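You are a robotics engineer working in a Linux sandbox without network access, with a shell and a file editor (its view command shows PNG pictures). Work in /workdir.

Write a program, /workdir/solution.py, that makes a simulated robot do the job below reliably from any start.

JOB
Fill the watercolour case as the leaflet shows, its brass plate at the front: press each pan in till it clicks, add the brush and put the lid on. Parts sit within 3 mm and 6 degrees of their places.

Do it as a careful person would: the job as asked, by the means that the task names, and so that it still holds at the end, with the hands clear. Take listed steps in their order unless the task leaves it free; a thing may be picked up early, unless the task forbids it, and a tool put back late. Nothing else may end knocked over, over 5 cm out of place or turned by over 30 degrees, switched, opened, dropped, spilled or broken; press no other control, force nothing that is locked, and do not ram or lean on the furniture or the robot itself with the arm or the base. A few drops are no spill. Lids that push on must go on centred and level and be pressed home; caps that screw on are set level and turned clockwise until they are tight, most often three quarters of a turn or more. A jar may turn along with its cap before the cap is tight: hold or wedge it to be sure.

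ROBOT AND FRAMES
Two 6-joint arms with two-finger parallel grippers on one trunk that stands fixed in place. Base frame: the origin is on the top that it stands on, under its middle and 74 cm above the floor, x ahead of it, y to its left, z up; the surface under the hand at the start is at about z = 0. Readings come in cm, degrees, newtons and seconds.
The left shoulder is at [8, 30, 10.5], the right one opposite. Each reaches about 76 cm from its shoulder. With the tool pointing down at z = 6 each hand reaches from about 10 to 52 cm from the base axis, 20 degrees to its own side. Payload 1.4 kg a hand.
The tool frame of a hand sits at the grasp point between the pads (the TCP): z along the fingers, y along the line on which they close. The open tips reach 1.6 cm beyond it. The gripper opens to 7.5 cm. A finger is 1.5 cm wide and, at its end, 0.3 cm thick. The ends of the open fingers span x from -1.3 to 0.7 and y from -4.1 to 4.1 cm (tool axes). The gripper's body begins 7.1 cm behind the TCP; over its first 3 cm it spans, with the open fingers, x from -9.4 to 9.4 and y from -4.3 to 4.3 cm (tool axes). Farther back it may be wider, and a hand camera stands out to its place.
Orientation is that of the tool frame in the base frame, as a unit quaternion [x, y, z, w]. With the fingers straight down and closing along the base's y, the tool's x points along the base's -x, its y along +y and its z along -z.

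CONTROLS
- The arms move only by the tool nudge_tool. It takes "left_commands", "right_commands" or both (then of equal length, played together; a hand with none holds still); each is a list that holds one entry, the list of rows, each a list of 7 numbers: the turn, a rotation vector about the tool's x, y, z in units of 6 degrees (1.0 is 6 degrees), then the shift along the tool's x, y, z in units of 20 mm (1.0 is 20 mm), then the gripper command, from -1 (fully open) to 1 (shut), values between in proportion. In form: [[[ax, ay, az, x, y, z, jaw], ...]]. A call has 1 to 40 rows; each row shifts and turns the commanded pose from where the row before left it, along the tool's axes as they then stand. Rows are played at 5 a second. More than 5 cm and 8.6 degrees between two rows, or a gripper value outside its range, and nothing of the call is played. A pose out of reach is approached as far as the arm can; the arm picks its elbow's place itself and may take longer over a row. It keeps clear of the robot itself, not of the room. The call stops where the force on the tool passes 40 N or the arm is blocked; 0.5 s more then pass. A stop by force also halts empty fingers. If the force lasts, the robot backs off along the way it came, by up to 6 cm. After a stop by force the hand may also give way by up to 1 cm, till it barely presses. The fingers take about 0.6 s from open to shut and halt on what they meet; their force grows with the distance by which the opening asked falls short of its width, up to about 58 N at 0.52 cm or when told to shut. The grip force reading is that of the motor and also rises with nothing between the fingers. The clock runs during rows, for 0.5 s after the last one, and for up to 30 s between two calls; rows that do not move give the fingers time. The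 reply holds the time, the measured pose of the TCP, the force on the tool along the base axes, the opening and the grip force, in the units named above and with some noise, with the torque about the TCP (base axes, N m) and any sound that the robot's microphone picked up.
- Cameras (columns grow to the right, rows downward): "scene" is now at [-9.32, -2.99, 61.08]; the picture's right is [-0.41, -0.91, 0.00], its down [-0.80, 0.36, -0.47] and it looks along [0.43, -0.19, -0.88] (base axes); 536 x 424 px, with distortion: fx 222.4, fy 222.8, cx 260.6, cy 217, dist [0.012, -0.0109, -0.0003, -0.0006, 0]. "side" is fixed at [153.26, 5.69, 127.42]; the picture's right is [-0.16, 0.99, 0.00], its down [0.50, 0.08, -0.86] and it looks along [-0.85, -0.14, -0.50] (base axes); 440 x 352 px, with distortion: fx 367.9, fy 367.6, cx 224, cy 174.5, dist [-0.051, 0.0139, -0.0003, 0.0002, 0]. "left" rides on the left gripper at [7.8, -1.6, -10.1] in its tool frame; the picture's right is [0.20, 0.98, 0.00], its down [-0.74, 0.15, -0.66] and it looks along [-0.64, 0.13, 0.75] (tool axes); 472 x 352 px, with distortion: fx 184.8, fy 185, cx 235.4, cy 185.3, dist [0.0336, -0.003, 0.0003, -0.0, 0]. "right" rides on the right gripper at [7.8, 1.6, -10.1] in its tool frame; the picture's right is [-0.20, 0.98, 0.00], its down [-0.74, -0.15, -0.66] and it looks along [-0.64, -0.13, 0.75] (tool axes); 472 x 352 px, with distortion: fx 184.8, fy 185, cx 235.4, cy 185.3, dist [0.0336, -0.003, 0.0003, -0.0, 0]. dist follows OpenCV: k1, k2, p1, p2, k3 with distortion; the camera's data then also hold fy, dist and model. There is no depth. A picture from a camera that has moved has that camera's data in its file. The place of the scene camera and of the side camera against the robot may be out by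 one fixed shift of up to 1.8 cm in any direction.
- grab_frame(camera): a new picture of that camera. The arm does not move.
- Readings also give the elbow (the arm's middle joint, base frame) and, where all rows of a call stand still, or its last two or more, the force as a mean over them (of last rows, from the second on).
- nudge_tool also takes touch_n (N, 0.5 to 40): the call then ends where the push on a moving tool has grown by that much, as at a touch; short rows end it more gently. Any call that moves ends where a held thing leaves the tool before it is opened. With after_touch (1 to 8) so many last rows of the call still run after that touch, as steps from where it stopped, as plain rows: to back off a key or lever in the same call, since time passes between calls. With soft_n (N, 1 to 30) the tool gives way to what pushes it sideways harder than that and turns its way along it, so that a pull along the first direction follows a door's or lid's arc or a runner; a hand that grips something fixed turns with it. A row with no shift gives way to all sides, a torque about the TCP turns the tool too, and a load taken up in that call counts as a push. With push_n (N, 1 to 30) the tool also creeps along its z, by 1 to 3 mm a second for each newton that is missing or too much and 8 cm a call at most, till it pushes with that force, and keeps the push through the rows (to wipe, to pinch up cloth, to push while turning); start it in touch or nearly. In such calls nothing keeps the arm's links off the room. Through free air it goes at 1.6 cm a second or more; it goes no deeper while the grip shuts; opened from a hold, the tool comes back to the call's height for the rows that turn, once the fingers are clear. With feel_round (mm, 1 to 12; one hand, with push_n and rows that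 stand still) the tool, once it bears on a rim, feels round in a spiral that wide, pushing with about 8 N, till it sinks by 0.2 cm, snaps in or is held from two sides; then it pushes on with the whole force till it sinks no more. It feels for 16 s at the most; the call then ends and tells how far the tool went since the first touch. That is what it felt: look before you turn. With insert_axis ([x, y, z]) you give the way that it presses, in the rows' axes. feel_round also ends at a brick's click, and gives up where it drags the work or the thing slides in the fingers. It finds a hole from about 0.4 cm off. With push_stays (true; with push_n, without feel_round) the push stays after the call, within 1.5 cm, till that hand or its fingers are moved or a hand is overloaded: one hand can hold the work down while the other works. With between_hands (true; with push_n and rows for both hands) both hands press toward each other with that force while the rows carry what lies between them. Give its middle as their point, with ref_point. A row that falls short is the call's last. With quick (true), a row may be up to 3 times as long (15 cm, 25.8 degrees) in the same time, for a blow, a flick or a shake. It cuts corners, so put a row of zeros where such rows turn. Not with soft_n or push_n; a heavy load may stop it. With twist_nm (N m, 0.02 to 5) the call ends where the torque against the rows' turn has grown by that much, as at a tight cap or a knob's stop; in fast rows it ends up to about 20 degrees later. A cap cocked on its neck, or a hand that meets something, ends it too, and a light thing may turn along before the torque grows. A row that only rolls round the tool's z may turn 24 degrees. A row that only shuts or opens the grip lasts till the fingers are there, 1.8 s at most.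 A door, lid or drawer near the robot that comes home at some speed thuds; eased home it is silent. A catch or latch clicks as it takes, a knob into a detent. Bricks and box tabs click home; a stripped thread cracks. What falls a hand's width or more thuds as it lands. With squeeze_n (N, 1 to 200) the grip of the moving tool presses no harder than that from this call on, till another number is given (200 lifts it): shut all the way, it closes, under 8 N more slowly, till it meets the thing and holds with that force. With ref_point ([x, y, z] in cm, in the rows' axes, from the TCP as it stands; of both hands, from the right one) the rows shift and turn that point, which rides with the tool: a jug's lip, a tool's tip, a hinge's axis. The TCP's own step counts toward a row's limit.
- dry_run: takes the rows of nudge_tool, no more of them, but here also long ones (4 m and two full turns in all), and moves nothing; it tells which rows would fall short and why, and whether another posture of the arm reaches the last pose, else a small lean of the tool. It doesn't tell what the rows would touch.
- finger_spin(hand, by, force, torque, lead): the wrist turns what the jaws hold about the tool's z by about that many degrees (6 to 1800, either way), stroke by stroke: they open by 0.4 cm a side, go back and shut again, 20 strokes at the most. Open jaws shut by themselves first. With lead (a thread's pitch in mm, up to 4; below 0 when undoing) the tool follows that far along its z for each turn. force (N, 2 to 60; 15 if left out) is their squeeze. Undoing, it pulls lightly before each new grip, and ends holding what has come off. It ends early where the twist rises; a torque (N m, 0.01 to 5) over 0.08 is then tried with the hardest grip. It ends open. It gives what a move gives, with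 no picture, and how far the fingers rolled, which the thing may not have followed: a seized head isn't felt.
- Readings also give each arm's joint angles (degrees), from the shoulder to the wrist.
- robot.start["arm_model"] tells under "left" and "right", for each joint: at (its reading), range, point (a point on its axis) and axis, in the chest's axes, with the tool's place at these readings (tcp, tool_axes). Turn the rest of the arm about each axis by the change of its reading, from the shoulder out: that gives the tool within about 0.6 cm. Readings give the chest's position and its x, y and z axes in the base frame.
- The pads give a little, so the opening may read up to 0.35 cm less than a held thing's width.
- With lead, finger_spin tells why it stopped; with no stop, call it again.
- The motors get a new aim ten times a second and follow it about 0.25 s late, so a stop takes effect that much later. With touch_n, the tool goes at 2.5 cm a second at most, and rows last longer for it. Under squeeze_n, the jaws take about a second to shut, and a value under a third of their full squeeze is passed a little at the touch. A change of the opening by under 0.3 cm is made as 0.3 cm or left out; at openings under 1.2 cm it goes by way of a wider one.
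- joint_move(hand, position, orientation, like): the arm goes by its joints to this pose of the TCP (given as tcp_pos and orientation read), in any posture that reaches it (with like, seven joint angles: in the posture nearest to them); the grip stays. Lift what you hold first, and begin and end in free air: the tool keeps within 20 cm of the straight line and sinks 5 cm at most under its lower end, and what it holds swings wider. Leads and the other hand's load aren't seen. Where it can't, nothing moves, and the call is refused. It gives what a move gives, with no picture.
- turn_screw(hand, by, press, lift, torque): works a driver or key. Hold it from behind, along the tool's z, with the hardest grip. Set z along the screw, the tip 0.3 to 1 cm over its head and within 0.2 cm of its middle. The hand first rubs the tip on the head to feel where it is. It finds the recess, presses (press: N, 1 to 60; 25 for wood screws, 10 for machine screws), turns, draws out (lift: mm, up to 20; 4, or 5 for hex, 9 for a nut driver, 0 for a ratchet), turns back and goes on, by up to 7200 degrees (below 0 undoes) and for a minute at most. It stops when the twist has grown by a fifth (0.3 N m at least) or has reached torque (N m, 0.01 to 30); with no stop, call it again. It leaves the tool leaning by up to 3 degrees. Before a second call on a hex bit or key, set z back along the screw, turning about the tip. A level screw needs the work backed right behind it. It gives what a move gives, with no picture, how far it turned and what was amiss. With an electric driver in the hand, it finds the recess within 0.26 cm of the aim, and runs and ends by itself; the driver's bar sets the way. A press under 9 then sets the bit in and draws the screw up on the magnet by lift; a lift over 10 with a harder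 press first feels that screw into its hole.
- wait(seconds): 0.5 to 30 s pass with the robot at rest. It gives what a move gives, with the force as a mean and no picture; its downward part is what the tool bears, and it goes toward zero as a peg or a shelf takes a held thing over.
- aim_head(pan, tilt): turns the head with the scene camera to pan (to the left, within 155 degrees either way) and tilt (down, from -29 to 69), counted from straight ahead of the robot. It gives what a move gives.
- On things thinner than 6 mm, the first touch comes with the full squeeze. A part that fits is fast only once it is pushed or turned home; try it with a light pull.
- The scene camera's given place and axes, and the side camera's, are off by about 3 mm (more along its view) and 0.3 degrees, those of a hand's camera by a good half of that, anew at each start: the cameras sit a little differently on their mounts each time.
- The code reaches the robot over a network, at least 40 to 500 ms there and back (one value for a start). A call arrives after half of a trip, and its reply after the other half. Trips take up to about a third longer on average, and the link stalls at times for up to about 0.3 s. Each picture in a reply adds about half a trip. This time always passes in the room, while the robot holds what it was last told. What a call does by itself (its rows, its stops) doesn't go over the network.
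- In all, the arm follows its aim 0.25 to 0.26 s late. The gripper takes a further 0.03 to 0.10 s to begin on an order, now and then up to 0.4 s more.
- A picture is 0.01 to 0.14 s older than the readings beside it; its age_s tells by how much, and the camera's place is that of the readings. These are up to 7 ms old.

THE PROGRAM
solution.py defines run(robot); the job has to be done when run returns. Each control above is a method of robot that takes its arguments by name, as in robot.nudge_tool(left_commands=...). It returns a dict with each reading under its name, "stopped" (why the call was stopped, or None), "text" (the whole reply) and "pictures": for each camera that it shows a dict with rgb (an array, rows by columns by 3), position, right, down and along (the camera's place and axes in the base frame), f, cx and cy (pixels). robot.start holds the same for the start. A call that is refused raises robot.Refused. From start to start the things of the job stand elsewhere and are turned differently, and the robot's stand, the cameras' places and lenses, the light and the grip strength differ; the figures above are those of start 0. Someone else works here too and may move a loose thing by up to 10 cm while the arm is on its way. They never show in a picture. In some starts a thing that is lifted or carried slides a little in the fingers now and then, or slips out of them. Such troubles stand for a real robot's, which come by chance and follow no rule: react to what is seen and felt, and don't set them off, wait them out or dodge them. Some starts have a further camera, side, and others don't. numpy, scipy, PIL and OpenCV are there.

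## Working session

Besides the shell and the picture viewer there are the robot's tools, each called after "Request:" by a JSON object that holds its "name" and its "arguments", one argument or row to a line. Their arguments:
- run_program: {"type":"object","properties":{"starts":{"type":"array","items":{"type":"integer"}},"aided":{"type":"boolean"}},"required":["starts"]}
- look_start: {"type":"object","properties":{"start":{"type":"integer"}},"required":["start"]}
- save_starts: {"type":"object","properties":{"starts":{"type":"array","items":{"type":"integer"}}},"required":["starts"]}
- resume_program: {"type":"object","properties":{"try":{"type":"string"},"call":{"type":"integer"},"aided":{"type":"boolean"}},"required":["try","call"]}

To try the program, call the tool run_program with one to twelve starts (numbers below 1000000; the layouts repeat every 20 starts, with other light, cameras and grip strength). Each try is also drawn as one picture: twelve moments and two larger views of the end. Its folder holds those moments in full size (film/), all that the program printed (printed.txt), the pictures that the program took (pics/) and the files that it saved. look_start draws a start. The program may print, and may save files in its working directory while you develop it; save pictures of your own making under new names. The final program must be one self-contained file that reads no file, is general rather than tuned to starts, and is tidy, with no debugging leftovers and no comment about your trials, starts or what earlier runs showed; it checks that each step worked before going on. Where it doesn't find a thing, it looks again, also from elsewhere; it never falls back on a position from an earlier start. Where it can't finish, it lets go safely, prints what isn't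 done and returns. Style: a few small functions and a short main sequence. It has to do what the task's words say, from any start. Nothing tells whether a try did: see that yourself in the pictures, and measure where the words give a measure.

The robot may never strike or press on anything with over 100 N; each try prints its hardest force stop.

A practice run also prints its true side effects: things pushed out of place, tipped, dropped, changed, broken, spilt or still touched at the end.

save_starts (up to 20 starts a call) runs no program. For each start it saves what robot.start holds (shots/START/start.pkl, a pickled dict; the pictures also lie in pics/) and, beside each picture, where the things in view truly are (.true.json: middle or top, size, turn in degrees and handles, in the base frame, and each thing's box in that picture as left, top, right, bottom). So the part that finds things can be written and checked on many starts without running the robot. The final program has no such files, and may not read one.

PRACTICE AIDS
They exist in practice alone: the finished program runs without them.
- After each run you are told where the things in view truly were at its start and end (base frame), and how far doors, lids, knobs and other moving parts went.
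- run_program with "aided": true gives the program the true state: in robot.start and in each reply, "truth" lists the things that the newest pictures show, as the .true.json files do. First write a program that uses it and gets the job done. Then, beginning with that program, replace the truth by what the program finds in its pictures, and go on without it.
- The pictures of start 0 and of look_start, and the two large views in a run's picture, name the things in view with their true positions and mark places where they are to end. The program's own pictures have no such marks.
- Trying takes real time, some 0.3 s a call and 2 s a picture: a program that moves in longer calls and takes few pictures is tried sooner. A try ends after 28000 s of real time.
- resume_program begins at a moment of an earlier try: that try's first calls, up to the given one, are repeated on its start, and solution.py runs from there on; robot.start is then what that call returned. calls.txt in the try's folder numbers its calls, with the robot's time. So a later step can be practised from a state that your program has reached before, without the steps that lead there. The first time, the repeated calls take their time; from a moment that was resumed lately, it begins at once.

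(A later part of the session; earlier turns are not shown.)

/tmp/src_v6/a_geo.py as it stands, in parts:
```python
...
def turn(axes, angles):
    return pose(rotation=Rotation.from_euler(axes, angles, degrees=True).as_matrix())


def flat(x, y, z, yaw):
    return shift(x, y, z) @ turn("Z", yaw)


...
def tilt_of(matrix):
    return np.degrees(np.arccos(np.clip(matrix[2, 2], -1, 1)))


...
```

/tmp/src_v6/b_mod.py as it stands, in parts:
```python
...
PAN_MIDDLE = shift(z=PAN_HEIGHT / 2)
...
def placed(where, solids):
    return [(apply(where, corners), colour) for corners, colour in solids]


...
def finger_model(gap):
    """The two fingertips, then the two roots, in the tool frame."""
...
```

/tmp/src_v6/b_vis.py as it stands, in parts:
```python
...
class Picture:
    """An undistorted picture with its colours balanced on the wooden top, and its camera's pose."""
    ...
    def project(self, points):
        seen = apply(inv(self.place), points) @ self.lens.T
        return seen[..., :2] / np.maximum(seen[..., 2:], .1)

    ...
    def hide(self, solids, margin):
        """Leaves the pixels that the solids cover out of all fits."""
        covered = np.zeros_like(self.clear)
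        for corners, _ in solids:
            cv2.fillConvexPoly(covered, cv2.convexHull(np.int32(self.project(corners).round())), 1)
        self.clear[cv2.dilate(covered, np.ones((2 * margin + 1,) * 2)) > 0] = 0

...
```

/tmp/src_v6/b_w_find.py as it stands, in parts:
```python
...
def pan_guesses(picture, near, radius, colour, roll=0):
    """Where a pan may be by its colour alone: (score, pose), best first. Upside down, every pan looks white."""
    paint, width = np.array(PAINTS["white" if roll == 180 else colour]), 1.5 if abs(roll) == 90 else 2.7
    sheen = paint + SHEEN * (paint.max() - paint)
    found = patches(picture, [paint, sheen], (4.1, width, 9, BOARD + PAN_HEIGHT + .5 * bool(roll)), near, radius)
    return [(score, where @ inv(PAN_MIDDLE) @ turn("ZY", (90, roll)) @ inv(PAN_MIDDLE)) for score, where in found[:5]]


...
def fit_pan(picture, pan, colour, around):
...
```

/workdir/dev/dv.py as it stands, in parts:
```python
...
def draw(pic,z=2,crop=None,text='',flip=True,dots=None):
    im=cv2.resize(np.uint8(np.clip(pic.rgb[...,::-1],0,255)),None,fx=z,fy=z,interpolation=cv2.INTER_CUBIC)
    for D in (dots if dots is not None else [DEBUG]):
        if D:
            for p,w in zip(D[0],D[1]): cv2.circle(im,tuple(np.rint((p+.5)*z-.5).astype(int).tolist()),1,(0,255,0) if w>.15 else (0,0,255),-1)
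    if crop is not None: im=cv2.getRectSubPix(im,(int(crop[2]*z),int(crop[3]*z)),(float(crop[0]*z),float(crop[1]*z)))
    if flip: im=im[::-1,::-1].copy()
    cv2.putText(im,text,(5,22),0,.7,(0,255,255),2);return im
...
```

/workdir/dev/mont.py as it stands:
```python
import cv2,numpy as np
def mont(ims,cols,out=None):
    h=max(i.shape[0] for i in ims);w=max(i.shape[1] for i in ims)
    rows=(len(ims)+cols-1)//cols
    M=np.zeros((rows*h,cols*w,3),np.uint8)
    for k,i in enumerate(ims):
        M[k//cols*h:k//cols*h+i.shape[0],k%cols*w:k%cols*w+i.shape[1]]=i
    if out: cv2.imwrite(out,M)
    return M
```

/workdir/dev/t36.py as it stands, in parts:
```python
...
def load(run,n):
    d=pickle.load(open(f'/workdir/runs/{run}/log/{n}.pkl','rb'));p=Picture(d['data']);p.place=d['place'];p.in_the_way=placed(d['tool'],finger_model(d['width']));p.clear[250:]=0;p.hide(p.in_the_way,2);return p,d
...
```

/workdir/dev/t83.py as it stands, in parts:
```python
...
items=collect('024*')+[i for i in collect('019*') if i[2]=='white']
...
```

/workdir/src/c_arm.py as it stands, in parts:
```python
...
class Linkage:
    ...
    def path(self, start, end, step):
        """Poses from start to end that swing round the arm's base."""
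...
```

Request:
{"name": "run_program", "arguments": {
  "starts": [273,274,275,276,278,279],
  "aided": true
}}

```text
start 273: the program ran to its end; ended at 992 s after 634 calls; force stops 0; side effects: none; picture: runs/038_start273/film.png
truly, at the start (base frame, cm): watercolour case middle [27.5, -20.3, 1.9], turned -164.0 degrees; round watercolour brush middle [33.9, -57.1, 2.2], turned -90.0 degrees; clear case lid middle [33.8, -44.4, 2.7], turned 0.0 degrees; teal watercolour pan middle [27.0, 19.0, 1.9], turned -90.0 degrees; red watercolour pan middle [28.3, 12.8, 1.9], turned 66.0 degrees; black watercolour pan middle [26.9, 7.0, 1.9], turned -90.0 degrees; yellow watercolour pan middle [26.9, 1.0, 1.9], turned -90.0 degrees; brown watercolour pan middle [35.5, 19.0, 1.9], turned -90.0 degrees; blue watercolour pan middle [35.4, 13.0, 1.9], turned -90.0 degrees; white watercolour pan middle [35.4, 7.0, 1.9], turned -90.0 degrees; purple watercolour pan middle [35.4, 1.0, 1.9], turned -90.0 degrees; orange watercolour pan middle [44.0, 18.9, 1.9], turned -90.0 degrees; grey watercolour pan middle [43.9, 12.9, 1.9], turned -90.0 degrees; green watercolour pan middle [43.9, 6.9, 1.9], turned -90.0 degrees; pink watercolour pan middle [42.3, 1.7, 1.9], turned 7.0 degrees; watercolour case leaflet middle [59.6, -25.8, 13.3], turned -91.0 degrees
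truly, at the end (base frame, cm): watercolour case middle [26.3, -18.7, 1.9], turned -90.0 degrees; round watercolour brush middle [26.4, -18.7, 2.7], turned -180.0 degrees; clear case lid middle [26.4, -18.8, 5.0], turned 90.0 degrees; teal watercolour pan middle [22.6, -13.1, 2.2], turned -90.0 degrees; red watercolour pan middle [30.2, -20.6, 2.2], turned 90.0 degrees; black watercolour pan middle [22.6, -28.3, 2.2], turned -90.0 degrees; yellow watercolour pan middle [30.2, -13.0, 2.2], turned -90.0 degrees; brown watercolour pan middle [22.6, -20.7, 2.2], turned -89.0 degrees; blue watercolour pan middle [22.5, -9.3, 2.2], turned -90.0 degrees; white watercolour pan middle [30.1, -9.2, 2.2], turned -90.0 degrees; purple watercolour pan middle [30.2, -28.2, 2.2], turned -90.0 degrees; orange watercolour pan middle [30.2, -16.8, 2.2], turned -90.0 degrees; grey watercolour pan middle [22.6, -24.5, 2.2], turned -90.0 degrees; green watercolour pan middle [22.6, -16.9, 2.2], turned -90.0 degrees; pink watercolour pan middle [30.2, -24.4, 2.2], turned 90.0 degrees; lid rest board middle [33.8, -47.2, 1.1], turned -90.0 degrees
Mishap: the pink pan did not click.
Mishap: the pink pan could not be brought within reach.
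Mishap: injected drop.
Done: the pans are clicked in, the brush is in and the lid is on.

start 274: the program ran to its end; ended at 952 s after 613 calls; force stops 0; side effects: none; picture: runs/038_start274/film.png
truly, at the start (base frame, cm): watercolour case middle [25.7, -26.0, 1.9], turned -96.0 degrees; round watercolour brush middle [19.3, -64.0, 2.2], turned -94.0 degrees; clear case lid middle [20.2, -51.3, 2.7], turned -4.0 degrees; teal watercolour pan middle [16.0, 12.7, 1.9], turned -88.0 degrees; red watercolour pan middle [16.2, 6.7, 1.9], turned -88.0 degrees; black watercolour pan middle [16.4, 0.7, 1.9], turned -88.0 degrees; yellow watercolour pan middle [16.7, -5.3, 1.9], turned -88.0 degrees; brown watercolour pan middle [24.5, 13.0, 1.9], turned -88.0 degrees; blue watercolour pan middle [23.8, 6.2, 1.9], turned 1.0 degrees; white watercolour pan middle [24.9, 1.1, 1.9], turned -88.0 degrees; purple watercolour pan middle [25.2, -4.9, 1.9], turned -88.0 degrees; orange watercolour pan middle [32.9, 13.4, 1.9], turned -88.0 degrees; grey watercolour pan middle [33.2, 7.4, 1.9], turned -88.0 degrees; green watercolour pan middle [33.4, 1.4, 1.9], turned -88.0 degrees; pink watercolour pan middle [33.7, -4.6, 1.9], turned -88.0 degrees; watercolour case leaflet middle [51.4, -23.4, 13.3], turned -88.0 degrees
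truly, at the end (base frame, cm): watercolour case middle [28.3, -26.8, 1.9], turned -86.0 degrees; round watercolour brush middle [28.4, -26.7, 2.7], turned -176.0 degrees; clear case lid middle [28.5, -26.8, 5.0], turned 94.0 degrees; teal watercolour pan middle [24.2, -21.3, 2.2], turned -86.0 degrees; red watercolour pan middle [32.3, -28.4, 2.2], turned -86.0 degrees; black watercolour pan middle [25.3, -36.5, 2.2], turned -86.0 degrees; yellow watercolour pan middle [31.8, -20.8, 2.2], turned -86.0 degrees; brown watercolour pan middle [24.7, -28.9, 2.2], turned -86.0 degrees; blue watercolour pan middle [23.9, -17.5, 2.2], turned -87.0 degrees; white watercolour pan middle [31.5, -17.0, 2.2], turned -86.0 degrees; purple watercolour pan middle [32.8, -36.0, 2.2], turned -86.0 degrees; orange watercolour pan middle [32.1, -24.6, 2.2], turned -86.0 degrees; grey watercolour pan middle [25.0, -32.7, 2.2], turned -86.0 degrees; green watercolour pan middle [24.5, -25.1, 2.2], turned -86.0 degrees; pink watercolour pan middle [32.6, -32.2, 2.2], turned -86.0 degrees; lid rest board middle [20.0, -54.1, 1.1], turned -94.0 degrees
Mishap: injected drop.
Mishap: the white pan is not where it was.
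Mishap: the white pan is not where it was.
Mishap: the white pan is not where it was.
Mishap: the white pan is not where it was.
Mishap: the white pan is not where it was.
Mishap: the red pan did not click.
Mishap: injected drop.
Done: the pans are clicked in, the brush is in and the lid is on.

start 275: the program ran to its end; ended at 1023 s after 606 calls; force stops 0; side effects: none; picture: runs/038_start275/film.png
truly, at the start (base frame, cm): watercolour case middle [30.0, -19.2, 1.9], turned -158.0 degrees; round watercolour brush middle [29.8, -58.9, 2.2], turned -105.0 degrees; clear case lid middle [33.0, -46.6, 2.7], turned -15.0 degrees; teal watercolour pan middle [25.1, 16.3, 1.9], turned -89.0 degrees; red watercolour pan middle [25.2, 10.3, 1.9], turned -89.0 degrees; black watercolour pan middle [25.4, 4.3, 1.9], turned -89.0 degrees; yellow watercolour pan middle [25.5, -1.7, 1.9], turned -89.0 degrees; brown watercolour pan middle [32.7, 18.5, 1.9], turned 155.0 degrees; blue watercolour pan middle [33.7, 10.5, 1.9], turned -89.0 degrees; white watercolour pan middle [33.9, 4.5, 1.9], turned -89.0 degrees; purple watercolour pan middle [34.0, -1.5, 1.9], turned -89.0 degrees; orange watercolour pan middle [42.1, 16.7, 1.9], turned -89.0 degrees; grey watercolour pan middle [42.2, 10.7, 1.9], turned -89.0 degrees; green watercolour pan middle [42.4, 4.7, 1.9], turned -89.0 degrees; pink watercolour pan middle [42.5, -1.3, 1.9], turned -89.0 degrees; watercolour case leaflet middle [60.7, -17.5, 13.3], turned -91.0 degrees
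truly, at the end (base frame, cm): watercolour case middle [28.9, -19.9, 1.9], turned -91.0 degrees; round watercolour brush middle [29.0, -19.8, 2.7], turned 179.0 degrees; clear case lid middle [28.9, -19.8, 5.0], turned 89.0 degrees; teal watercolour pan middle [25.3, -14.1, 2.2], turned -91.0 degrees; red watercolour pan middle [32.7, -21.8, 2.2], turned -91.0 degrees; black watercolour pan middle [25.0, -29.3, 2.2], turned 89.0 degrees; yellow watercolour pan middle [32.9, -14.2, 2.2], turned -91.0 degrees; brown watercolour pan middle [25.1, -21.7, 2.2], turned 89.0 degrees; blue watercolour pan middle [25.3, -10.3, 2.2], turned -91.0 degrees; white watercolour pan middle [32.9, -10.4, 2.2], turned -91.0 degrees; purple watercolour pan middle [32.6, -29.4, 2.2], turned -91.0 degrees; orange watercolour pan middle [32.8, -18.0, 2.2], turned -91.0 degrees; grey watercolour pan middle [25.0, -25.5, 2.2], turned -91.0 degrees; green watercolour pan middle [25.2, -17.9, 2.2], turned -91.0 degrees; pink watercolour pan middle [32.6, -25.6, 2.2], turned -92.0 degrees; lid rest board middle [32.3, -49.4, 1.1], turned -105.0 degrees
Mishap: the yellow pan did not click.
Mishap: injected drop.
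Mishap: injected drop.
Mishap: injected drop.
Mishap: injected drop.
Mishap: injected drop.
Done: the pans are clicked in, the brush is in and the lid is on.

start 276: the program ran to its end; ended at 1897 s after 995 calls; force stops 0; side effects: none; picture: runs/038_start276/film.png
truly, at the start (base frame, cm): watercolour case middle [22.9, -20.1, 1.9], turned -98.0 degrees; round watercolour brush middle [18.3, -61.3, 2.2], turned -108.0 degrees; clear case lid middle [22.1, -49.2, 2.7], turned -18.0 degrees; teal watercolour pan middle [16.7, 19.5, 1.9], turned -97.0 degrees; red watercolour pan middle [16.0, 13.6, 1.9], turned -97.0 degrees; black watercolour pan middle [15.3, 7.6, 1.9], turned -97.0 degrees; yellow watercolour pan middle [15.4, 2.3, 1.9], turned 68.0 degrees; brown watercolour pan middle [25.1, 18.5, 1.9], turned -97.0 degrees; blue watercolour pan middle [24.4, 12.5, 1.9], turned -97.0 degrees; white watercolour pan middle [23.7, 6.6, 1.9], turned -97.0 degrees; purple watercolour pan middle [23.0, 0.6, 1.9], turned -97.0 degrees; orange watercolour pan middle [33.6, 17.5, 1.9], turned -97.0 degrees; grey watercolour pan middle [32.9, 11.5, 1.9], turned -97.0 degrees; green watercolour pan middle [32.1, 5.6, 1.9], turned -97.0 degrees; pink watercolour pan middle [31.4, -0.4, 1.9], turned -97.0 degrees; watercolour case leaflet middle [50.7, -20.0, 13.3], turned -90.0 degrees
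truly, at the end (base frame, cm): watercolour case middle [26.1, -21.1, 1.9], turned -75.0 degrees; round watercolour brush middle [18.3, -61.3, 2.2], turned -108.0 degrees; clear case lid middle [22.1, -49.2, 2.7], turned -18.0 degrees; teal watercolour pan middle [21.0, -16.6, 2.2], turned -75.0 degrees; red watercolour pan middle [30.3, -22.0, 2.2], turned -75.0 degrees; black watercolour pan middle [24.9, -31.3, 2.2], turned -76.0 degrees; yellow watercolour pan middle [28.4, -14.6, 2.2], turned 105.0 degrees; brown watercolour pan middle [22.9, -23.9, 2.2], turned -75.0 degrees; blue watercolour pan middle [20.0, -12.9, 2.2], turned -76.0 degrees; white watercolour pan middle [27.4, -10.9, 2.2], turned 105.0 degrees; purple watercolour pan middle [32.2, -29.3, 2.2], turned -75.0 degrees; orange watercolour pan middle [30.8, -0.5, 1.9], turned 85.0 degrees; grey watercolour pan middle [23.9, -27.6, 2.2], turned -75.0 degrees; green watercolour pan middle [22.0, -20.2, 2.2], turned -75.0 degrees; pink watercolour pan middle [31.3, -25.7, 2.2], turned -76.0 degrees; lid rest board middle [21.3, -51.9, 1.1], turned -108.0 degrees
Mishap: injected drop.
Mishap: the white pan is not where it was.
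Mishap: the white pan did not click.
Mishap: the right hand did not get to its place.
Mishap: the right hand did not get to its place.
Mishap: the white pan is not where it was.
Mishap: the right hand did not get to its place.
Mishap: the right hand did not get to its place.
Mishap: injected drop.
Mishap: the orange pan is not where it was.
Mishap: the orange pan is not where it was.
Mishap: the orange pan is not where it was.
Mishap: the orange pan is not where it was.
Mishap: the right hand did not get to its place.
Mishap: the right hand did not get to its place.
Mishap: the right hand did not get to its place.
Mishap: injected drop.
Mishap: the right hand did not get to its place.
Mishap: the right hand did not get to its place.
Mishap: the right hand did not get to its place.
Mishap: the right hand did not get to its place.
Mishap: the right hand did not get to its place.
Mishap: the right hand did not get to its place.
Mishap: the right hand did not get to its place.
Mishap: the right hand did not get to its place.
Not done: the white pan, the orange pan, the brush, the lid, because the right hand did not get to its place.

start 278: the program ran to its end; ended at 1160 s after 636 calls; force stops 0; side effects: none; picture: runs/038_start278/film.png
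truly, at the start (base frame, cm): watercolour case middle [29.1, -9.7, 1.9], turned -91.0 degrees; round watercolour brush middle [34.0, -48.2, 2.2], turned -84.0 degrees; clear case lid middle [32.7, -35.6, 2.7], turned 6.0 degrees; teal watercolour pan middle [26.1, 28.9, 1.9], turned -17.0 degrees; red watercolour pan middle [24.7, 23.0, 1.9], turned -88.0 degrees; black watercolour pan middle [24.9, 17.0, 1.9], turned -88.0 degrees; yellow watercolour pan middle [25.1, 11.0, 1.9], turned -88.0 degrees; brown watercolour pan middle [33.0, 29.3, 1.9], turned -88.0 degrees; blue watercolour pan middle [33.2, 23.3, 1.9], turned -88.0 degrees; white watercolour pan middle [33.4, 17.3, 1.9], turned -88.0 degrees; purple watercolour pan middle [33.6, 11.3, 1.9], turned -88.0 degrees; orange watercolour pan middle [41.5, 29.6, 1.9], turned -88.0 degrees; grey watercolour pan middle [41.7, 23.6, 1.9], turned -88.0 degrees; green watercolour pan middle [41.9, 17.6, 1.9], turned -88.0 degrees; pink watercolour pan middle [42.1, 11.6, 1.9], turned -88.0 degrees; paint pan board middle [33.3, 20.3, 0.5], turned -88.0 degrees
truly, at the end (base frame, cm): watercolour case middle [27.7, -10.3, 1.9], turned -81.0 degrees; round watercolour brush middle [27.8, -10.2, 2.7], turned -170.0 degrees; clear case lid middle [27.7, -10.3, 5.0], turned 99.0 degrees; teal watercolour pan middle [23.1, -5.3, 2.2], turned -81.0 degrees; red watercolour pan middle [31.9, -11.6, 2.2], turned -80.0 degrees; black watercolour pan middle [25.6, -20.3, 2.2], turned -81.0 degrees; yellow watercolour pan middle [30.6, -4.1, 2.2], turned -81.0 degrees; brown watercolour pan middle [24.4, -12.8, 2.2], turned -81.0 degrees; blue watercolour pan middle [22.5, -1.6, 2.2], turned -81.0 degrees; white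 watercolour pan middle [30.0, -0.3, 2.2], turned -81.0 degrees; purple watercolour pan middle [33.1, -19.1, 2.2], turned -81.0 degrees; orange watercolour pan middle [31.2, -7.8, 2.2], turned -80.0 degrees; grey watercolour pan middle [25.0, -16.6, 2.2], turned -81.0 degrees; green watercolour pan middle [23.7, -9.1, 2.2], turned -81.0 degrees; pink watercolour pan middle [32.5, -15.3, 2.2], turned -81.0 degrees; paint pan board middle [33.3, 20.3, 0.5], turned -88.0 degrees
Mishap: injected drop.
Mishap: injected drop.
Mishap: injected drop.
Mishap: injected drop.
Done: the pans are clicked in, the brush is in and the lid is on.

start 279: the program ran to its end; ended at 1119 s after 684 calls; force stops 0; side effects: none; picture: runs/038_start279/film.png
truly, at the start (base frame, cm): watercolour case middle [33.4, -20.2, 1.9], turned -79.0 degrees; round watercolour brush middle [29.2, -58.9, 2.2], turned -94.0 degrees; clear case lid middle [30.1, -46.3, 2.7], turned -4.0 degrees; teal watercolour pan middle [21.9, 20.6, 1.9], turned 71.0 degrees; red watercolour pan middle [24.6, 13.1, 1.9], turned -83.0 degrees; black watercolour pan middle [25.4, 7.1, 1.9], turned -83.0 degrees; yellow watercolour pan middle [26.1, 1.2, 1.9], turned -83.0 degrees; brown watercolour pan middle [32.4, 20.1, 1.9], turned -83.0 degrees; blue watercolour pan middle [33.1, 14.1, 1.9], turned -83.0 degrees; white watercolour pan middle [33.8, 8.2, 1.9], turned -83.0 degrees; purple watercolour pan middle [34.5, 2.2, 1.9], turned -83.0 degrees; orange watercolour pan middle [39.9, 22.1, 1.9], turned 84.0 degrees; grey watercolour pan middle [41.5, 15.1, 1.9], turned -83.0 degrees; green watercolour pan middle [42.2, 9.2, 1.9], turned -83.0 degrees; pink watercolour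 pan middle [43.0, 3.2, 1.9], turned -83.0 degrees; paint pan board middle [33.4, 11.1, 0.5], turned -83.0 degrees
truly, at the end (base frame, cm): watercolour case middle [33.4, -20.2, 1.9], turned -79.0 degrees; round watercolour brush middle [33.5, -20.1, 2.7], turned -169.0 degrees; clear case lid middle [33.5, -20.3, 5.0], turned 101.0 degrees; teal watercolour pan middle [28.7, -15.3, 2.2], turned 101.0 degrees; red watercolour pan middle [37.5, -21.4, 2.2], turned -79.0 degrees; black watercolour pan middle [31.5, -30.2, 2.2], turned -79.0 degrees; yellow watercolour pan middle [36.1, -13.9, 2.2], turned 101.0 degrees; brown watercolour pan middle [30.1, -22.8, 2.2], turned -79.0 degrees; blue watercolour pan middle [28.0, -11.6, 2.2], turned -79.0 degrees; white watercolour pan middle [35.4, -10.2, 2.2], turned -79.0 degrees; purple watercolour pan middle [38.9, -28.8, 2.2], turned -79.0 degrees; orange watercolour pan middle [36.8, -17.6, 2.2], turned 100.0 degrees; grey watercolour pan middle [30.8, -26.5, 2.2], turned -79.0 degrees; green watercolour pan middle [29.4, -19.0, 2.2], turned -79.0 degrees; pink watercolour pan middle [38.2, -25.1, 2.2], turned -79.0 degrees; lid rest board middle [29.9, -49.1, 1.1], turned -94.0 degrees
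Mishap: injected drop.
Mishap: the yellow pan is not where it was.
Mishap: the orange pan did not click.
Mishap: injected drop.
Mishap: the purple pan did not click.
Mishap: injected drop.
Done: the pans are clicked in, the brush is in and the lid is on.
```

```bash
cd /workdir; grep -n "INJECT\|TROUBLE add_pan\|# truth add_pan\|> shift_case\|> add_pan\|> drag_pan\|> bring_pan\|> press_with" runs/038_start276/trace.txt | cut -c1-190 | awk 'NR<=48'; echo ...; tail -42 runs/038_start276/trace.txt | grep -v "# miss" | cut -c1-250 | head -24
```

```text
25:# > add_pan 16 white
29:  # > shift_case 17 [25.00 -20.35 0.00 | -80.0 t0.0]
81:    # INJECT drop white w [27.43 -11.80 10.50 | -88.8 t111.2] ([27.7, -13.3, 2.7], 95.0, 180) rel (array([-7.09,  3.66,  2.7 ]), 170.0, 180)
84:  # TROUBLE add_pan injected drop
85:  # truth add_pan white w ([27.7, -13.3, 2.7], 95.0, 180) rel (array([-7.09,  3.66,  2.7 ]), 170.0, 180)
90:# > add_pan 48 white
130:  # > bring_pan_near 52 white
151:  # TROUBLE add_pan the white pan is not where it was
152:  # truth add_pan white w ([27.7, -13.3, 2.7], 95.0, 180) rel (array([-7.09,  3.66,  2.7 ]), 170.0, 180)
154:# > add_pan 54 white
194:  # > bring_pan_near 58 white
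257:  # > bring_pan_near 78 white
369:  # > press_with_fingertips 121 white
386:  # TROUBLE add_pan the white pan did not click
387:  # truth add_pan white w ([27.4, -10.9, 2.2], 105.0, 180) rel (array([-9.49,  3.99,  2.2 ]), -180.0, 180)
389:# > add_pan 129 white
438:  # > bring_pan_near 140 white
467:  # TROUBLE add_pan the right hand did not get to its place
468:  # truth add_pan white w ([27.4, -10.9, 2.2], 105.0, 180) rel (array([-9.49,  3.99,  2.2 ]), -180.0, 180)
470:# > add_pan 147 white
514:  # > bring_pan_near 153 white
541:  # TROUBLE add_pan the right hand did not get to its place
542:  # truth add_pan white w ([27.4, -10.9, 2.2], 105.0, 180) rel (array([-9.49,  3.99,  2.2 ]), -180.0, 180)
544:# > add_pan 160 white
588:  # > bring_pan_near 166 white
611:  # TROUBLE add_pan the white pan is not where it was
612:  # truth add_pan white w ([27.4, -10.9, 2.2], 105.0, 180) rel (array([-9.49,  3.99,  2.2 ]), -180.0, 180)
614:# > add_pan 168 white
665:  # > bring_pan_near 180 white
704:  # TROUBLE add_pan the right hand did not get to its place
705:  # truth add_pan white w ([27.4, -10.9, 2.2], 105.0, 180) rel (array([-9.49,  3.99,  2.2 ]), -180.0, 180)
707:# > add_pan 190 white
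751:  # > bring_pan_near 196 white
784:  # TROUBLE add_pan the right hand did not get to its place
785:  # truth add_pan white w ([27.4, -10.9, 2.2], 105.0, 180) rel (array([-9.52,  3.9 ,  2.2 ]), -180.0, 180)
787:# > add_pan 206 yellow
844:# truth add_pan yellow w ([28.4, -14.6, 2.2], 105.0, 0) rel (array([-5.68,  3.9 ,  2.2 ]), -180.0, 0)
845:# > add_pan 232 orange
848:  # > bring_pan_near 234 orange
874:    # INJECT drop orange w [30.94 15.84 10.50 | 153.8 t120.5] ([34.1, 19.7, 1.9], 116.0, 180) rel (array([-37.34,  18.29,   1.9 ]), -169.0, 180)
877:  # TROUBLE add_pan injected drop
878:  # truth add_pan orange w ([34.1, 19.7, 1.9], 116.0, 180) rel (array([-37.34,  18.29,   1.9 ]), -169.0, 180)
881:# > add_pan 249 orange
1025:  # TROUBLE add_pan the orange pan is not where it was
1026:  # truth add_pan orange w ([34.1, 19.7, 1.9], 116.0, 180) rel (array([-37.34,  18.29,   1.9 ]), -169.0, 180)
1028:# > add_pan 296 orange
1406:  # > bring_pan_near 340 orange
1407:    # > drag_pan 340 orange [1.55 -0.00 1.51 | -0.0 t105.0]
...
      # fit 4 q0.61 [30.90 0.22 0.74 | -94.2 t0.1] d [-0.04 -0.13  0.15 -0.72  0.13 -0.21]
978 t1866.9 right n3  p[30.66, -0.16, 5.17] F[-2.9, -3.6, -1.0] g5.8 
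979 t1868.3 right n3  p[30.44, -0.25, 4.66] F[0.6, 0.1, 1.2] g5.8 
    # < approach_pan [30.90 0.22 0.74 | -94.2 t0.0]
980 t1869.9 right n4  p[30.53, -0.39, 3.31] F[0.6, 1.1, 1.4] g5.8 
981 t1871.6 right n1 {'squeeze_n': 50} p[30.6, -0.41, 3.31] F[1.4, 1.8, 1.7] g4.3 
  # < take_pan [30.90 0.22 0.74 | -94.2 t0.0]
  # > fit_in 981 [-9.50 3.80 1.20 | 0.0 t0.0]
982 t1873.6 right n6  p[30.64, -0.36, 7.57] F[0.4, 0.9, -1.3] g4.3 
983 t1875.8 right n7  p[27.26, -11.94, 7.86] F[1.0, 1.7, 0.3] g4.3 
    # look 984 right [27.73 -11.58 8.08 | -74.5 t165.6] off [ 0.91  0.53 -0.93  0.25  1.11 -4.56]
    # fit 4 q0.44 [27.72 -10.73 5.73 | -75.1 t9.3] d [ 0.03 -0.    0.01 -0.28 -0.02  0.18]
    # fit 45 q0.82 [26.40 -21.18 0.01 | -74.9 t0.2] d [ 0.11  0.13  1.01 -0.02  0.08  0.01]
985 t1878.0 right n4  p[27.35, -12.27, 5.93] F[-0.3, 0.3, 1.1] g4.3 
    # look 986 right [27.82 -11.91 6.15 | -73.4 t165.6] off [ 0.91  0.54 -0.9   0.29  1.13 -4.59]
    # fit 4 q0.41 [27.92 -11.52 3.84 | -74.0 t9.2] d [-0.02  0.01 -0.01  0.46  0.01  0.11]
    # fit 45 q0.87 [26.37 -21.22 -0.00 | -74.8 t0.1] d [-0.06 -0.01  0.03 -0.   -0.01 -0.  ]
987 t1879.9 right n3  p[27.17, -11.85, 5.81] F[-0.7, -2.5, -0.6] g4.3 
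988 t1881.5 right n4  p[27.3, -11.62, 5.58] F[-0.4, -1.0, 9.4] g4.3 
    # TROUBLE fit_in the right hand did not get to its place
    # truth fit_in white w ([27.4, -10.9, 2.2], 105.0, 180) rel (array([-9.52,  3.9 ,  2.2 ]), -180.0, 180)
  # TROUBLE add_pan the right hand did not get to its place
  # truth add_pan white w ([27.4, -10.9, 2.2], 105.0, 180) rel (array([-9.52,  3.9 ,  2.2 ]), -180.0, 180)
# > let_go 988
```

View /workdir/runs/038_start276/film.png

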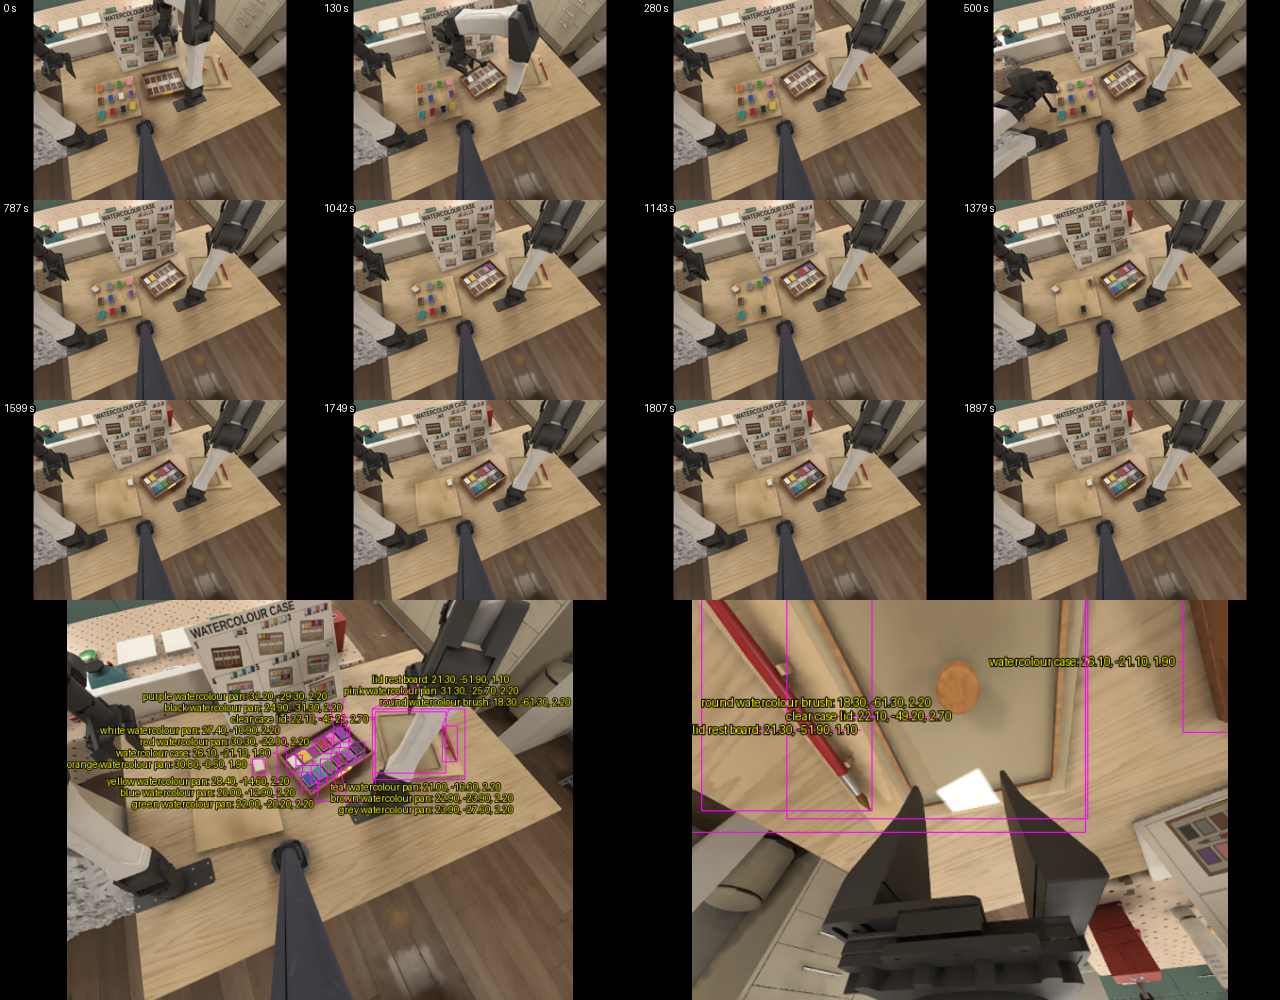

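```bash
cd /workdir; for f in $(grep -l "left the tool" runs/*/trace.txt); do awk -v f=$f '/left the tool/ && !/TROUBLE/ {n=NR; sub(/\[.stopped.*/,""); l=$0} n && /# truth add_/ {k++; if(k==2){print f, l, "|", $0; n=0;k=0}}' $f; done | cut -c6-200; echo; echo "injected drops: landing tilt by whether the hand was tilted"; grep -h "INJECT drop .* w " runs/*/trace.txt | python3 -c "
import sys,re,collections
c=collections.Counter()
for l in sys.stdin:
    m=re.search(r' t([\d.]+)\] \(\[.*?\], -?[\d.]+, (\d+)\)',l)
    if m:
        lean=180-float(m[1]);t=int(m[2]);c['tilted hand' if lean>35 else 'ordinary', 'upright' if t<40 else 'side' if t<140 else 'upside down']+=1
print(sorted(c.items()))"
```

```text
018_start2/trace.txt 323 t530.3 right n6  p[33.9, 7.91, 9.35] F[2.0, 0.8, 0.2] g0.0  | # truth add_pan green w ([22.7, -14.7, 2.2], -94.0, 0) rel (array([-1.85, -3.64,  2.2 ]), 0.0, 0)
019_start48/trace.txt 481 t695.3 right n6  p[32.6, -54.28, 8.5] F[-0.3, -0.7, 0.2] g0.0  | # truth add_lid lid ([32.7, -23.1, 5.0], 90.0, 0) rel (array([0.1, 0.1, 5. ]), -180.0, 0)
022_start44/trace.txt 500 t858.8 left n26  p[42.93, 5.39, 6.26] F[-0.4, 1.0, 0.5] g0.0  |   # truth add_pan green w ([35.7, 8.9, 1.9], 102.0, 0) rel (array([-25.  ,   8.22,   1.9 ]), -171.0, 0)
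022_start44/trace.txt 744 t1334.5 left n10  p[25.64, 2.6, 5.92] F[0.9, -0.8, 0.1] g0.0  | # truth add_pan grey w ([25.4, -22.4, 2.2], -87.0, 0) rel (array([ 5.71, -3.7 ,  2.2 ]), 0.0, 0)
023_start54/trace.txt 566 t976.6 right n6  p[19.98, -51.96, 8.68] F[0.7, -0.1, -1.3] g0.0  |   # truth add_lid lid ([27.9, -26.6, 5.7], 92.0, 3) rel (array([0.1, 0.1, 5.7]), -179.0, 3)
024_start41/trace.txt 24 t48.7 right n27  p[31.68, -12.25, 6.2] F[-0.3, -0.7, -0.1] g0.0  | # truth add_pan yellow w ([33.9, -17.5, 2.2], -90.0, 0) rel (array([-5.7,  3.8,  2.2]), 0.0, 0)
027_start115/trace.txt 446 t694.1 right n6  p[32.72, -47.22, 8.39] F[0.3, 1.1, -2.6] g0.0  | # truth add_lid lid ([28.7, -20.0, 5.0], 89.0, 0) rel (array([-0.,  0.,  5.]), -180.0, 0)
027_start117/trace.txt 457 t836.3 right n6  p[33.37, -50.3, 8.35] F[0.2, 1.0, 0.5] g0.0  | # truth add_lid lid ([28.6, -23.8, 5.0], 90.0, 0) rel (array([-0.1,  0. ,  5. ]), -180.0, 0)
031_start201/trace.txt 132 t237.8 right n4  p[33.32, -33.99, 5.35] F[-1.6, 0.1, 0.9] g0.0  | # truth add_pan purple w ([32.6, -33.9, 2.2], -90.0, 0) rel (array([9.5, 3.9, 2.2]), 0.0, 0)
033_start215/trace.txt 43 t79.7 right n3  p[33.21, -13.83, 6.52] F[-0.6, -2.7, -1.0] g0.17  | # truth add_pan yellow w ([33.1, -13.9, 2.2], -91.0, 0) rel (array([-5.7,  3.9,  2.2]), -1.0, 0)
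037_start260/trace.txt 439 t881.5 left n6  p[42.68, 15.08, 7.52] F[0.6, -0.1, -0.5] g0.0  | # truth add_pan grey w ([23.9, -23.6, 2.2], -91.0, 0) rel (array([ 5.77, -3.7 ,  2.2 ]), 0.0, 0)

injected drops: landing tilt by whether the hand was tilted
[(('ordinary', 'side'), 3), (('ordinary', 'upright'), 38), (('ordinary', 'upside down'), 7), (('tilted hand', 'side'), 6), (('tilted hand', 'upright'), 11), (('tilted hand', 'upside down'), 12)]
```

```bash
cd /workdir; awk 'NR>=881' runs/038_start276/trace.txt | awk '/> add_pan [0-9]* (red|pink|purple)/{exit} {print}' | grep -n "TROUBLE add_pan\|# truth add_pan\|> bring\|> drag\|> take_pan\|< approach\|out of reach" | cut -c1-215 | head -44
```

```text
138:  # > take_pan 294 orange [0.17 -0.00 2.69 | -0.0 t174.0]
145:  # TROUBLE add_pan the orange pan is not where it was
146:  # truth add_pan orange w ([34.1, 19.7, 1.9], 116.0, 180) rel (array([-37.34,  18.29,   1.9 ]), -169.0, 180)
526:  # > bring_pan_near 340 orange
527:    # > drag_pan 340 orange [1.55 -0.00 1.51 | -0.0 t105.0]
543:  # TROUBLE add_pan the orange pan is not where it was
544:  # truth add_pan orange w ([34.1, 19.7, 1.9], 116.0, 180) rel (array([-37.34,  18.29,   1.9 ]), -169.0, 180)
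679:  # > bring_pan_near 359 orange
680:    # > take_pan 359 orange [-0.00 -0.22 2.68 | 90.0 t172.0]
689:  # TROUBLE add_pan the orange pan is not where it was
690:  # truth add_pan orange w ([34.1, 19.7, 1.9], 116.0, 180) rel (array([-37.34,  18.29,   1.9 ]), -169.0, 180)
757:  # > bring_pan_near 369 orange
758:    # > drag_pan 369 orange [-1.50 0.00 1.65 | 180.0 t110.0]
776:  # TROUBLE add_pan the orange pan is not where it was
777:  # truth add_pan orange w ([34.1, 19.7, 1.9], 116.0, 180) rel (array([-37.34,  18.29,   1.9 ]), -169.0, 180)
919:  # > bring_pan_near 392 orange
920:    # > take_pan 392 orange [-0.80 0.00 -0.29 | 0.0 t30.0]
944:      # < approach_pan [27.41 -11.09 2.88 | -75.2 t178.5]
950:  # TROUBLE add_pan the right hand did not get to its place
951:  # truth add_pan orange w ([34.1, 19.7, 1.9], 116.0, 180) rel (array([-37.34,  18.29,   1.9 ]), -169.0, 180)
1028:  # > bring_pan_near 418 orange
1029:    # > take_pan 418 orange [-0.80 0.00 -0.29 | 0.0 t30.0]
1045:      # < approach_pan [27.55 -11.27 3.16 | -75.6 t173.1]
1051:  # TROUBLE add_pan the right hand did not get to its place
1052:  # truth add_pan orange w ([34.1, 19.7, 1.9], 116.0, 180) rel (array([-37.34,  18.29,   1.9 ]), -169.0, 180)
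1185:  # > bring_pan_near 439 orange
1186:    # > take_pan 439 orange [-0.80 0.00 -0.29 | 0.0 t30.0]
1202:      # < approach_pan [27.57 -11.29 3.20 | -76.0 t173.0]
1210:  # TROUBLE add_pan the right hand did not get to its place
1211:  # truth add_pan orange w ([34.1, 19.7, 1.9], 116.0, 180) rel (array([-37.34,  18.29,   1.9 ]), -169.0, 180)
```

```bash
cd /workdir; cat src/b_w_find.py; grep -n "def pan_model" -A22 src/b_mod.py; grep -n "def settled" -A14 src/*.py; grep -n "def toppled" -A4 src/*.py
```

```text
# ---------------------------------------------------------------- finding things

CELL = 1 / 3   # of the views from above in which things are looked for
SHEEN = .14    # by how much paint may look paler where it mirrors the light
NOTHING = None, 0   # a find is a pose and the share of the edges that match there
TOPPLED = 90, -90, 180   # how a pan that fell may be rolled about its length


def patches(picture, colours, shape, centre, radius):
    """Where a level rectangle (length, width, border, height) in these colours may be: (score, pose), best first."""
    length, width, border, height = shape
    span = np.arange(-round(length / 2 / CELL) - 12, round(length / 2 / CELL) + 13) * CELL
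    steps = np.arange(-radius + span[0], radius + span[-1], CELL)
    grid = np.dstack(np.meshgrid(centre[0] + steps, centre[1] + steps, height))
    pixels = picture.project(grid)
    valid = np.float64(sample(picture.clear, pixels))
    found = np.max([alike(sample(picture.rgb, pixels), np.minimum(colour, picture.ceiling)) for colour in colours], 0) * valid
    yaws, scores = np.arange(0, 180, min(10, 100 / length)), []
    for yaw in yaws:
        own = abs(apply(turn("Z", -yaw), np.dstack(np.meshgrid(span, span, 0))))
        inside = np.minimum(length / 2 - own[..., 0], width / 2 - own[..., 1])
        inside = np.minimum(inside, border - inside)
        means = [cv2.filter2D(found, -1, mask / mask.sum()) / np.maximum(cv2.filter2D(valid, -1, mask / mask.sum()), .6)
                 for mask in (np.clip(inside / CELL + .5, 0, 1), (inside < -.4) & (inside > -1.4))]
        scores.append(means[0] - means[1])
    best = np.max(scores, 0) * (norm(grid[..., :2] - centre[:2], axis=2) < radius)
    peaks = np.argwhere((best > .12) & (best == ndimage.maximum_filter(best, 9)))
    return sorted(((best[i, j], flat(*grid[i, j], yaws[np.argmax([score[i, j] for score in scores])])) for i, j in peaks),
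                  key=lambda patch: -patch[0])


def best(fits):
    return max(fits, key=lambda found: found[1], default=NOTHING)


def best_fit(picture, guesses, solids, play, off):
    return best(fit(picture, guess, solids, play, off) for guess in guesses)


def brass_first(picture, case):
    """The case's pose, turned round if the yellower of its two long walls is at the back."""
    strip = np.dstack(np.meshgrid(np.linspace(-2, 2, 9), [-8.3, -8.6], WALL))
    turned = [case, case @ turn("Z", 180)]
    pixels = [picture.project(apply(where, strip)) for where in turned]
    front, back = (np.median(tones(sample(picture.rgb, p)) @ [-1, 1, 0] * sample(picture.clear, p)) for p in pixels)
    return turned[int(back > front)] if max(front, back) > .1 else None


def find_case(picture, near, radius, solids):
    rings, play = patches(picture, [WOOD], (25.4, 18, 1.4, 3), near, radius)[:3], (2, 2, 4, 2, 2, 1)
    guesses = [where @ flat(0, 0, -3, yaw) for _, where in rings for yaw in (0, 180)]
    case, share = best_fit(picture, guesses, solids, play, 2)
    case = brass_first(picture, case) if share > .25 else None
    return NOTHING if case is None else fit(picture, case, solids, play)


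def find_lid(picture, near, radius):
    knobs = [where for z in (BOARD, WALL) for _, where in patches(picture, [BEECH], (2.8, 2.8, 9, z + 3.2), near, radius)[:2]]
    guesses = [knob @ flat(0, 0, -3.2, yaw) for knob in knobs for yaw in range(0, 180, 12)]
    lid, share = best_fit(picture, guesses, lid_model(), (2, 2, 6, 1, 1, 1), 1.5)
    return fit(picture, lid, lid_model(), (2, 2, 2, 1, 1, 1)) if share > .25 else NOTHING


def find_brush(picture, near, radius):
    handles = [where for _, where in patches(picture, [LACQUER], (14, 1, 9, RESTS), near, radius)[:2]]
    guesses = [handle @ turn("Z", yaw) @ shift(x) for handle in handles for yaw in (0, 180) for x in (-1.5, .5, 2.5, 4.5)]
    return best_fit(picture, guesses, brush_model(), (.1, 2, 4, 1.5, 1, .6), 1.5)


def pan_guesses(picture, near, radius, colour, roll=0):
    """Where a pan may be by its colour alone: (score, pose), best first. Upside down, every pan looks white."""
    paint, width = np.array(PAINTS["white" if roll == 180 else colour]), 1.5 if abs(roll) == 90 else 2.7
    sheen = paint + SHEEN * (paint.max() - paint)
    found = patches(picture, [paint, sheen], (4.1, width, 9, BOARD + PAN_HEIGHT + .5 * bool(roll)), near, radius)
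    return [(score, where @ inv(PAN_MIDDLE) @ turn("ZY", (90, roll)) @ inv(PAN_MIDDLE)) for score, where in found[:5]]


def find_pans(picture, near, radius, colours):
    """Shares the likely places out among the colours, since light and shade make some of them look alike."""
    guesses = [pan_guesses(picture, near, radius, colour) for colour in colours]
    places = distinct([pan[:2, 3] for _, pan in itertools.chain(*guesses)], 2.5)
    table = [[next((guess for guess in row if norm(guess[1][:2, 3] - place) < 2.5), (.08, None)) for place in places]
             for row in guesses]
    scores = np.reshape([score for row in table for score, _ in row], (len(colours), len(places)))
    pairs = zip(*linear_sum_assignment(np.log(scores), maximize=True))
    return {colours[i]: table[i][k][1] for i, k in pairs if scores[i, k] > .17}


def fit_pan(picture, pan, colour, around):
    if not toppled(pan):
        return fit(picture, pan, pan_model(colour), (4, 4, 6, 1, 1, .8), 1.1, around)
    for off in (1.1, .6):
        pan, share = fit(picture, pan, pan_model(colour, True), (4, 10, 8, 1, 1, 1), off, around)
    return pan, share


34:def pan_model(colour, lying=False):
35-    """While a pan stands upright, its foot and the sides of its rim are in shadow and barely show."""
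36-    foot, rim, plastic = (.04, 1.55, LIT_PLASTIC) if lying else (.15, 1.73, PLASTIC)
37-    paint = tuple(.85 * value for value in PAINTS[colour])   # in the hand's shade
38-    layers = (foot, (0, .8), plastic), (0, (.8, rim), paint), (0, (rim, 1.75), plastic), (.15, (1.75, PAN_HEIGHT), paint)
39-    return [block(both(PAN_WIDTH / 2 - inset), both(PAN_LENGTH / 2 - inset), *layer) for inset, *layer in layers]
40-
41-
42-def pocket(colour):
43-    """Where the leaflet puts a pan. The case's x runs along it and its y to the back, away from the brass plate."""
44-    row, column = divmod(list(PAINTS).index(colour), 6)
45-    return shift((column - 2.5) * PITCH, PITCH * (1 - 2 * row), FLOOR)
46-
47-
48-def case_model(seated=(), shaded=False):
49-    sheet, x, y = (FLOOR + .1, PLATE), 1.54, 2.24
50-    steel = DULL if shaded or len(seated) == len(PAINTS) else STEEL   # pans, lid and hand shade it
51-    solids = frame(12.5, 8.8, .78, WALL, WOOD)
52-    solids += [block(both(12.5), both(8.8), (0, sheet[0]), WOOD), block(both(11.7), both(PITCH - y), sheet, steel)]
53-    solids += [block((i * PITCH - PITCH / 2 + x, i * PITCH + PITCH / 2 - x), both(8), sheet, steel) for i in range(-2, 3)]
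54-    for s in (-1, 1):
55-        solids += [block(both(11.72), ((PITCH + y) * s, 8.02 * s), sheet, steel),
56-                   block(((2.5 * PITCH + x) * s, 11.72 * s), both(8.02), sheet, steel)]
src/a_geo.py:67:def settled(matrix):
src/a_geo.py-68-    """The pose of a thing that lies flat, unless it clearly leans."""
src/a_geo.py-69-    return level(matrix) if tilt_of(matrix) < 6 else matrix
src/a_geo.py-70-
src/a_geo.py-71-
src/a_geo.py-72-def toppled(matrix):
src/a_geo.py-73-    return tilt_of(matrix) > 45
src/a_geo.py-74-
src/a_geo.py-75-
src/a_geo.py-76-def wrap(angle):
src/a_geo.py-77-    return (angle + 180) % 360 - 180
src/a_geo.py-78-
src/a_geo.py-79-
src/a_geo.py-80-def apart(a, b):
src/a_geo.py-81-    return norm(a[:2, 3] - b[:2, 3])
src/a_geo.py:72:def toppled(matrix):
src/a_geo.py-73-    return tilt_of(matrix) > 45
src/a_geo.py-74-
src/a_geo.py-75-
src/a_geo.py-76-def wrap(angle):
```

```bash
cd /workdir; cat > dev/t98.py <<'E'
from dv import *
import glob
run,lo,hi,colour=sys.argv[1],int(sys.argv[2]),int(sys.argv[3]),sys.argv[4]
ims=[]
for n in range(lo,hi):
    p=f'/workdir/runs/{run}/log/{n}.pkl'
    if not os.path.exists(p): continue
    L=pickle.load(open(p,'rb'));t=L['truth'][colour+' watercolour pan']
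    pic=Picture(L['data']);pic.place=L['place'];pic.clear[250:]=0;pic.in_the_way=placed(L['tool'],finger_model(L['width']));pic.hide(pic.in_the_way,2)
    c=np.array(t['centre']);gs=pan_guesses(pic,c[:2],12,colour,180)
    fits=[(round(s,2),*fit_pan(pic,g,colour,[])) for s,g in gs]
    print(n,L['tool'][:3,3],[(s,(T@PAN_MIDDLE)[:3,3].round(1).tolist(),round(tilt_of(T)),round(q,2)) for s,T,q in fits if norm((T@PAN_MIDDLE)[:2,3]-c[:2])<3 or q>.55])
    T,q=fit_pan(pic,flat(*c,t['yaw'])@turn('Y',180)@inv(PAN_MIDDLE),colour,[])
    ims.append(draw(pic,3,(*pic.project(c[None])[0],110,90),f'{n} q{q:.2f}'))
ims=ims[:12];ims+=[ims[0]*0]*(-len(ims)%4)
cv2.imwrite('/workdir/view/t98.png',np.vstack([np.hstack(ims[i:i+4]) for i in range(0,len(ims),4)]))
E
cd dev; python t98.py 038_start276 250 280 orange | cut -c1-220
```

```text
253 [30.92 15.79 11.38] [(np.float64(0.92), [33.7, 20.1, 1.9], 177, np.float64(0.96))]
255 [30.94 15.76 11.63] [(np.float64(0.93), [33.5, 20.3, 1.9], 178, np.float64(0.98))]
257 [30.95 15.75 11.57] [(np.float64(0.72), [34.1, 20.3, 1.5], 177, np.float64(0.95))]
259 [21.99 15.91 11.7 ] [(np.float64(0.9), [34.0, 20.6, 1.4], 179, np.float64(0.99))]
261 [39.8  15.85 11.5 ] [(np.float64(0.91), [33.6, 19.6, 2.5], 179, np.float64(0.9))]
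263 [30.9  25.74 11.64] [(np.float64(0.87), [34.4, 20.0, 1.5], 178, np.float64(0.96))]
265 [30.76  5.64 11.7 ] [(np.float64(0.91), [33.2, 20.2, 2.1], 176, np.float64(0.97))]
268 [26.27  4.59 11.87] [(np.float64(0.91), [34.4, 20.4, 1.5], 179, np.float64(0.98))]
270 [26.    4.54 11.34] [(np.float64(0.88), [34.4, 19.7, 2.0], 178, np.float64(0.98))]
272 [25.85  4.64 11.43] [(np.float64(0.85), [34.2, 20.4, 1.6], 179, np.float64(0.97))]
274 [26.01  4.81 11.92] [(np.float64(0.89), [34.7, 20.2, 1.6], 180, np.float64(0.98))]
276 [28.36  3.2  11.68] [(np.float64(0.45), [33.9, 19.5, 2.4], 175, np.float64(1.0))]
278 [25.8   4.73 11.74] [(np.float64(0.92), [34.4, 20.4, 1.6], 180, np.float64(0.98))]
```

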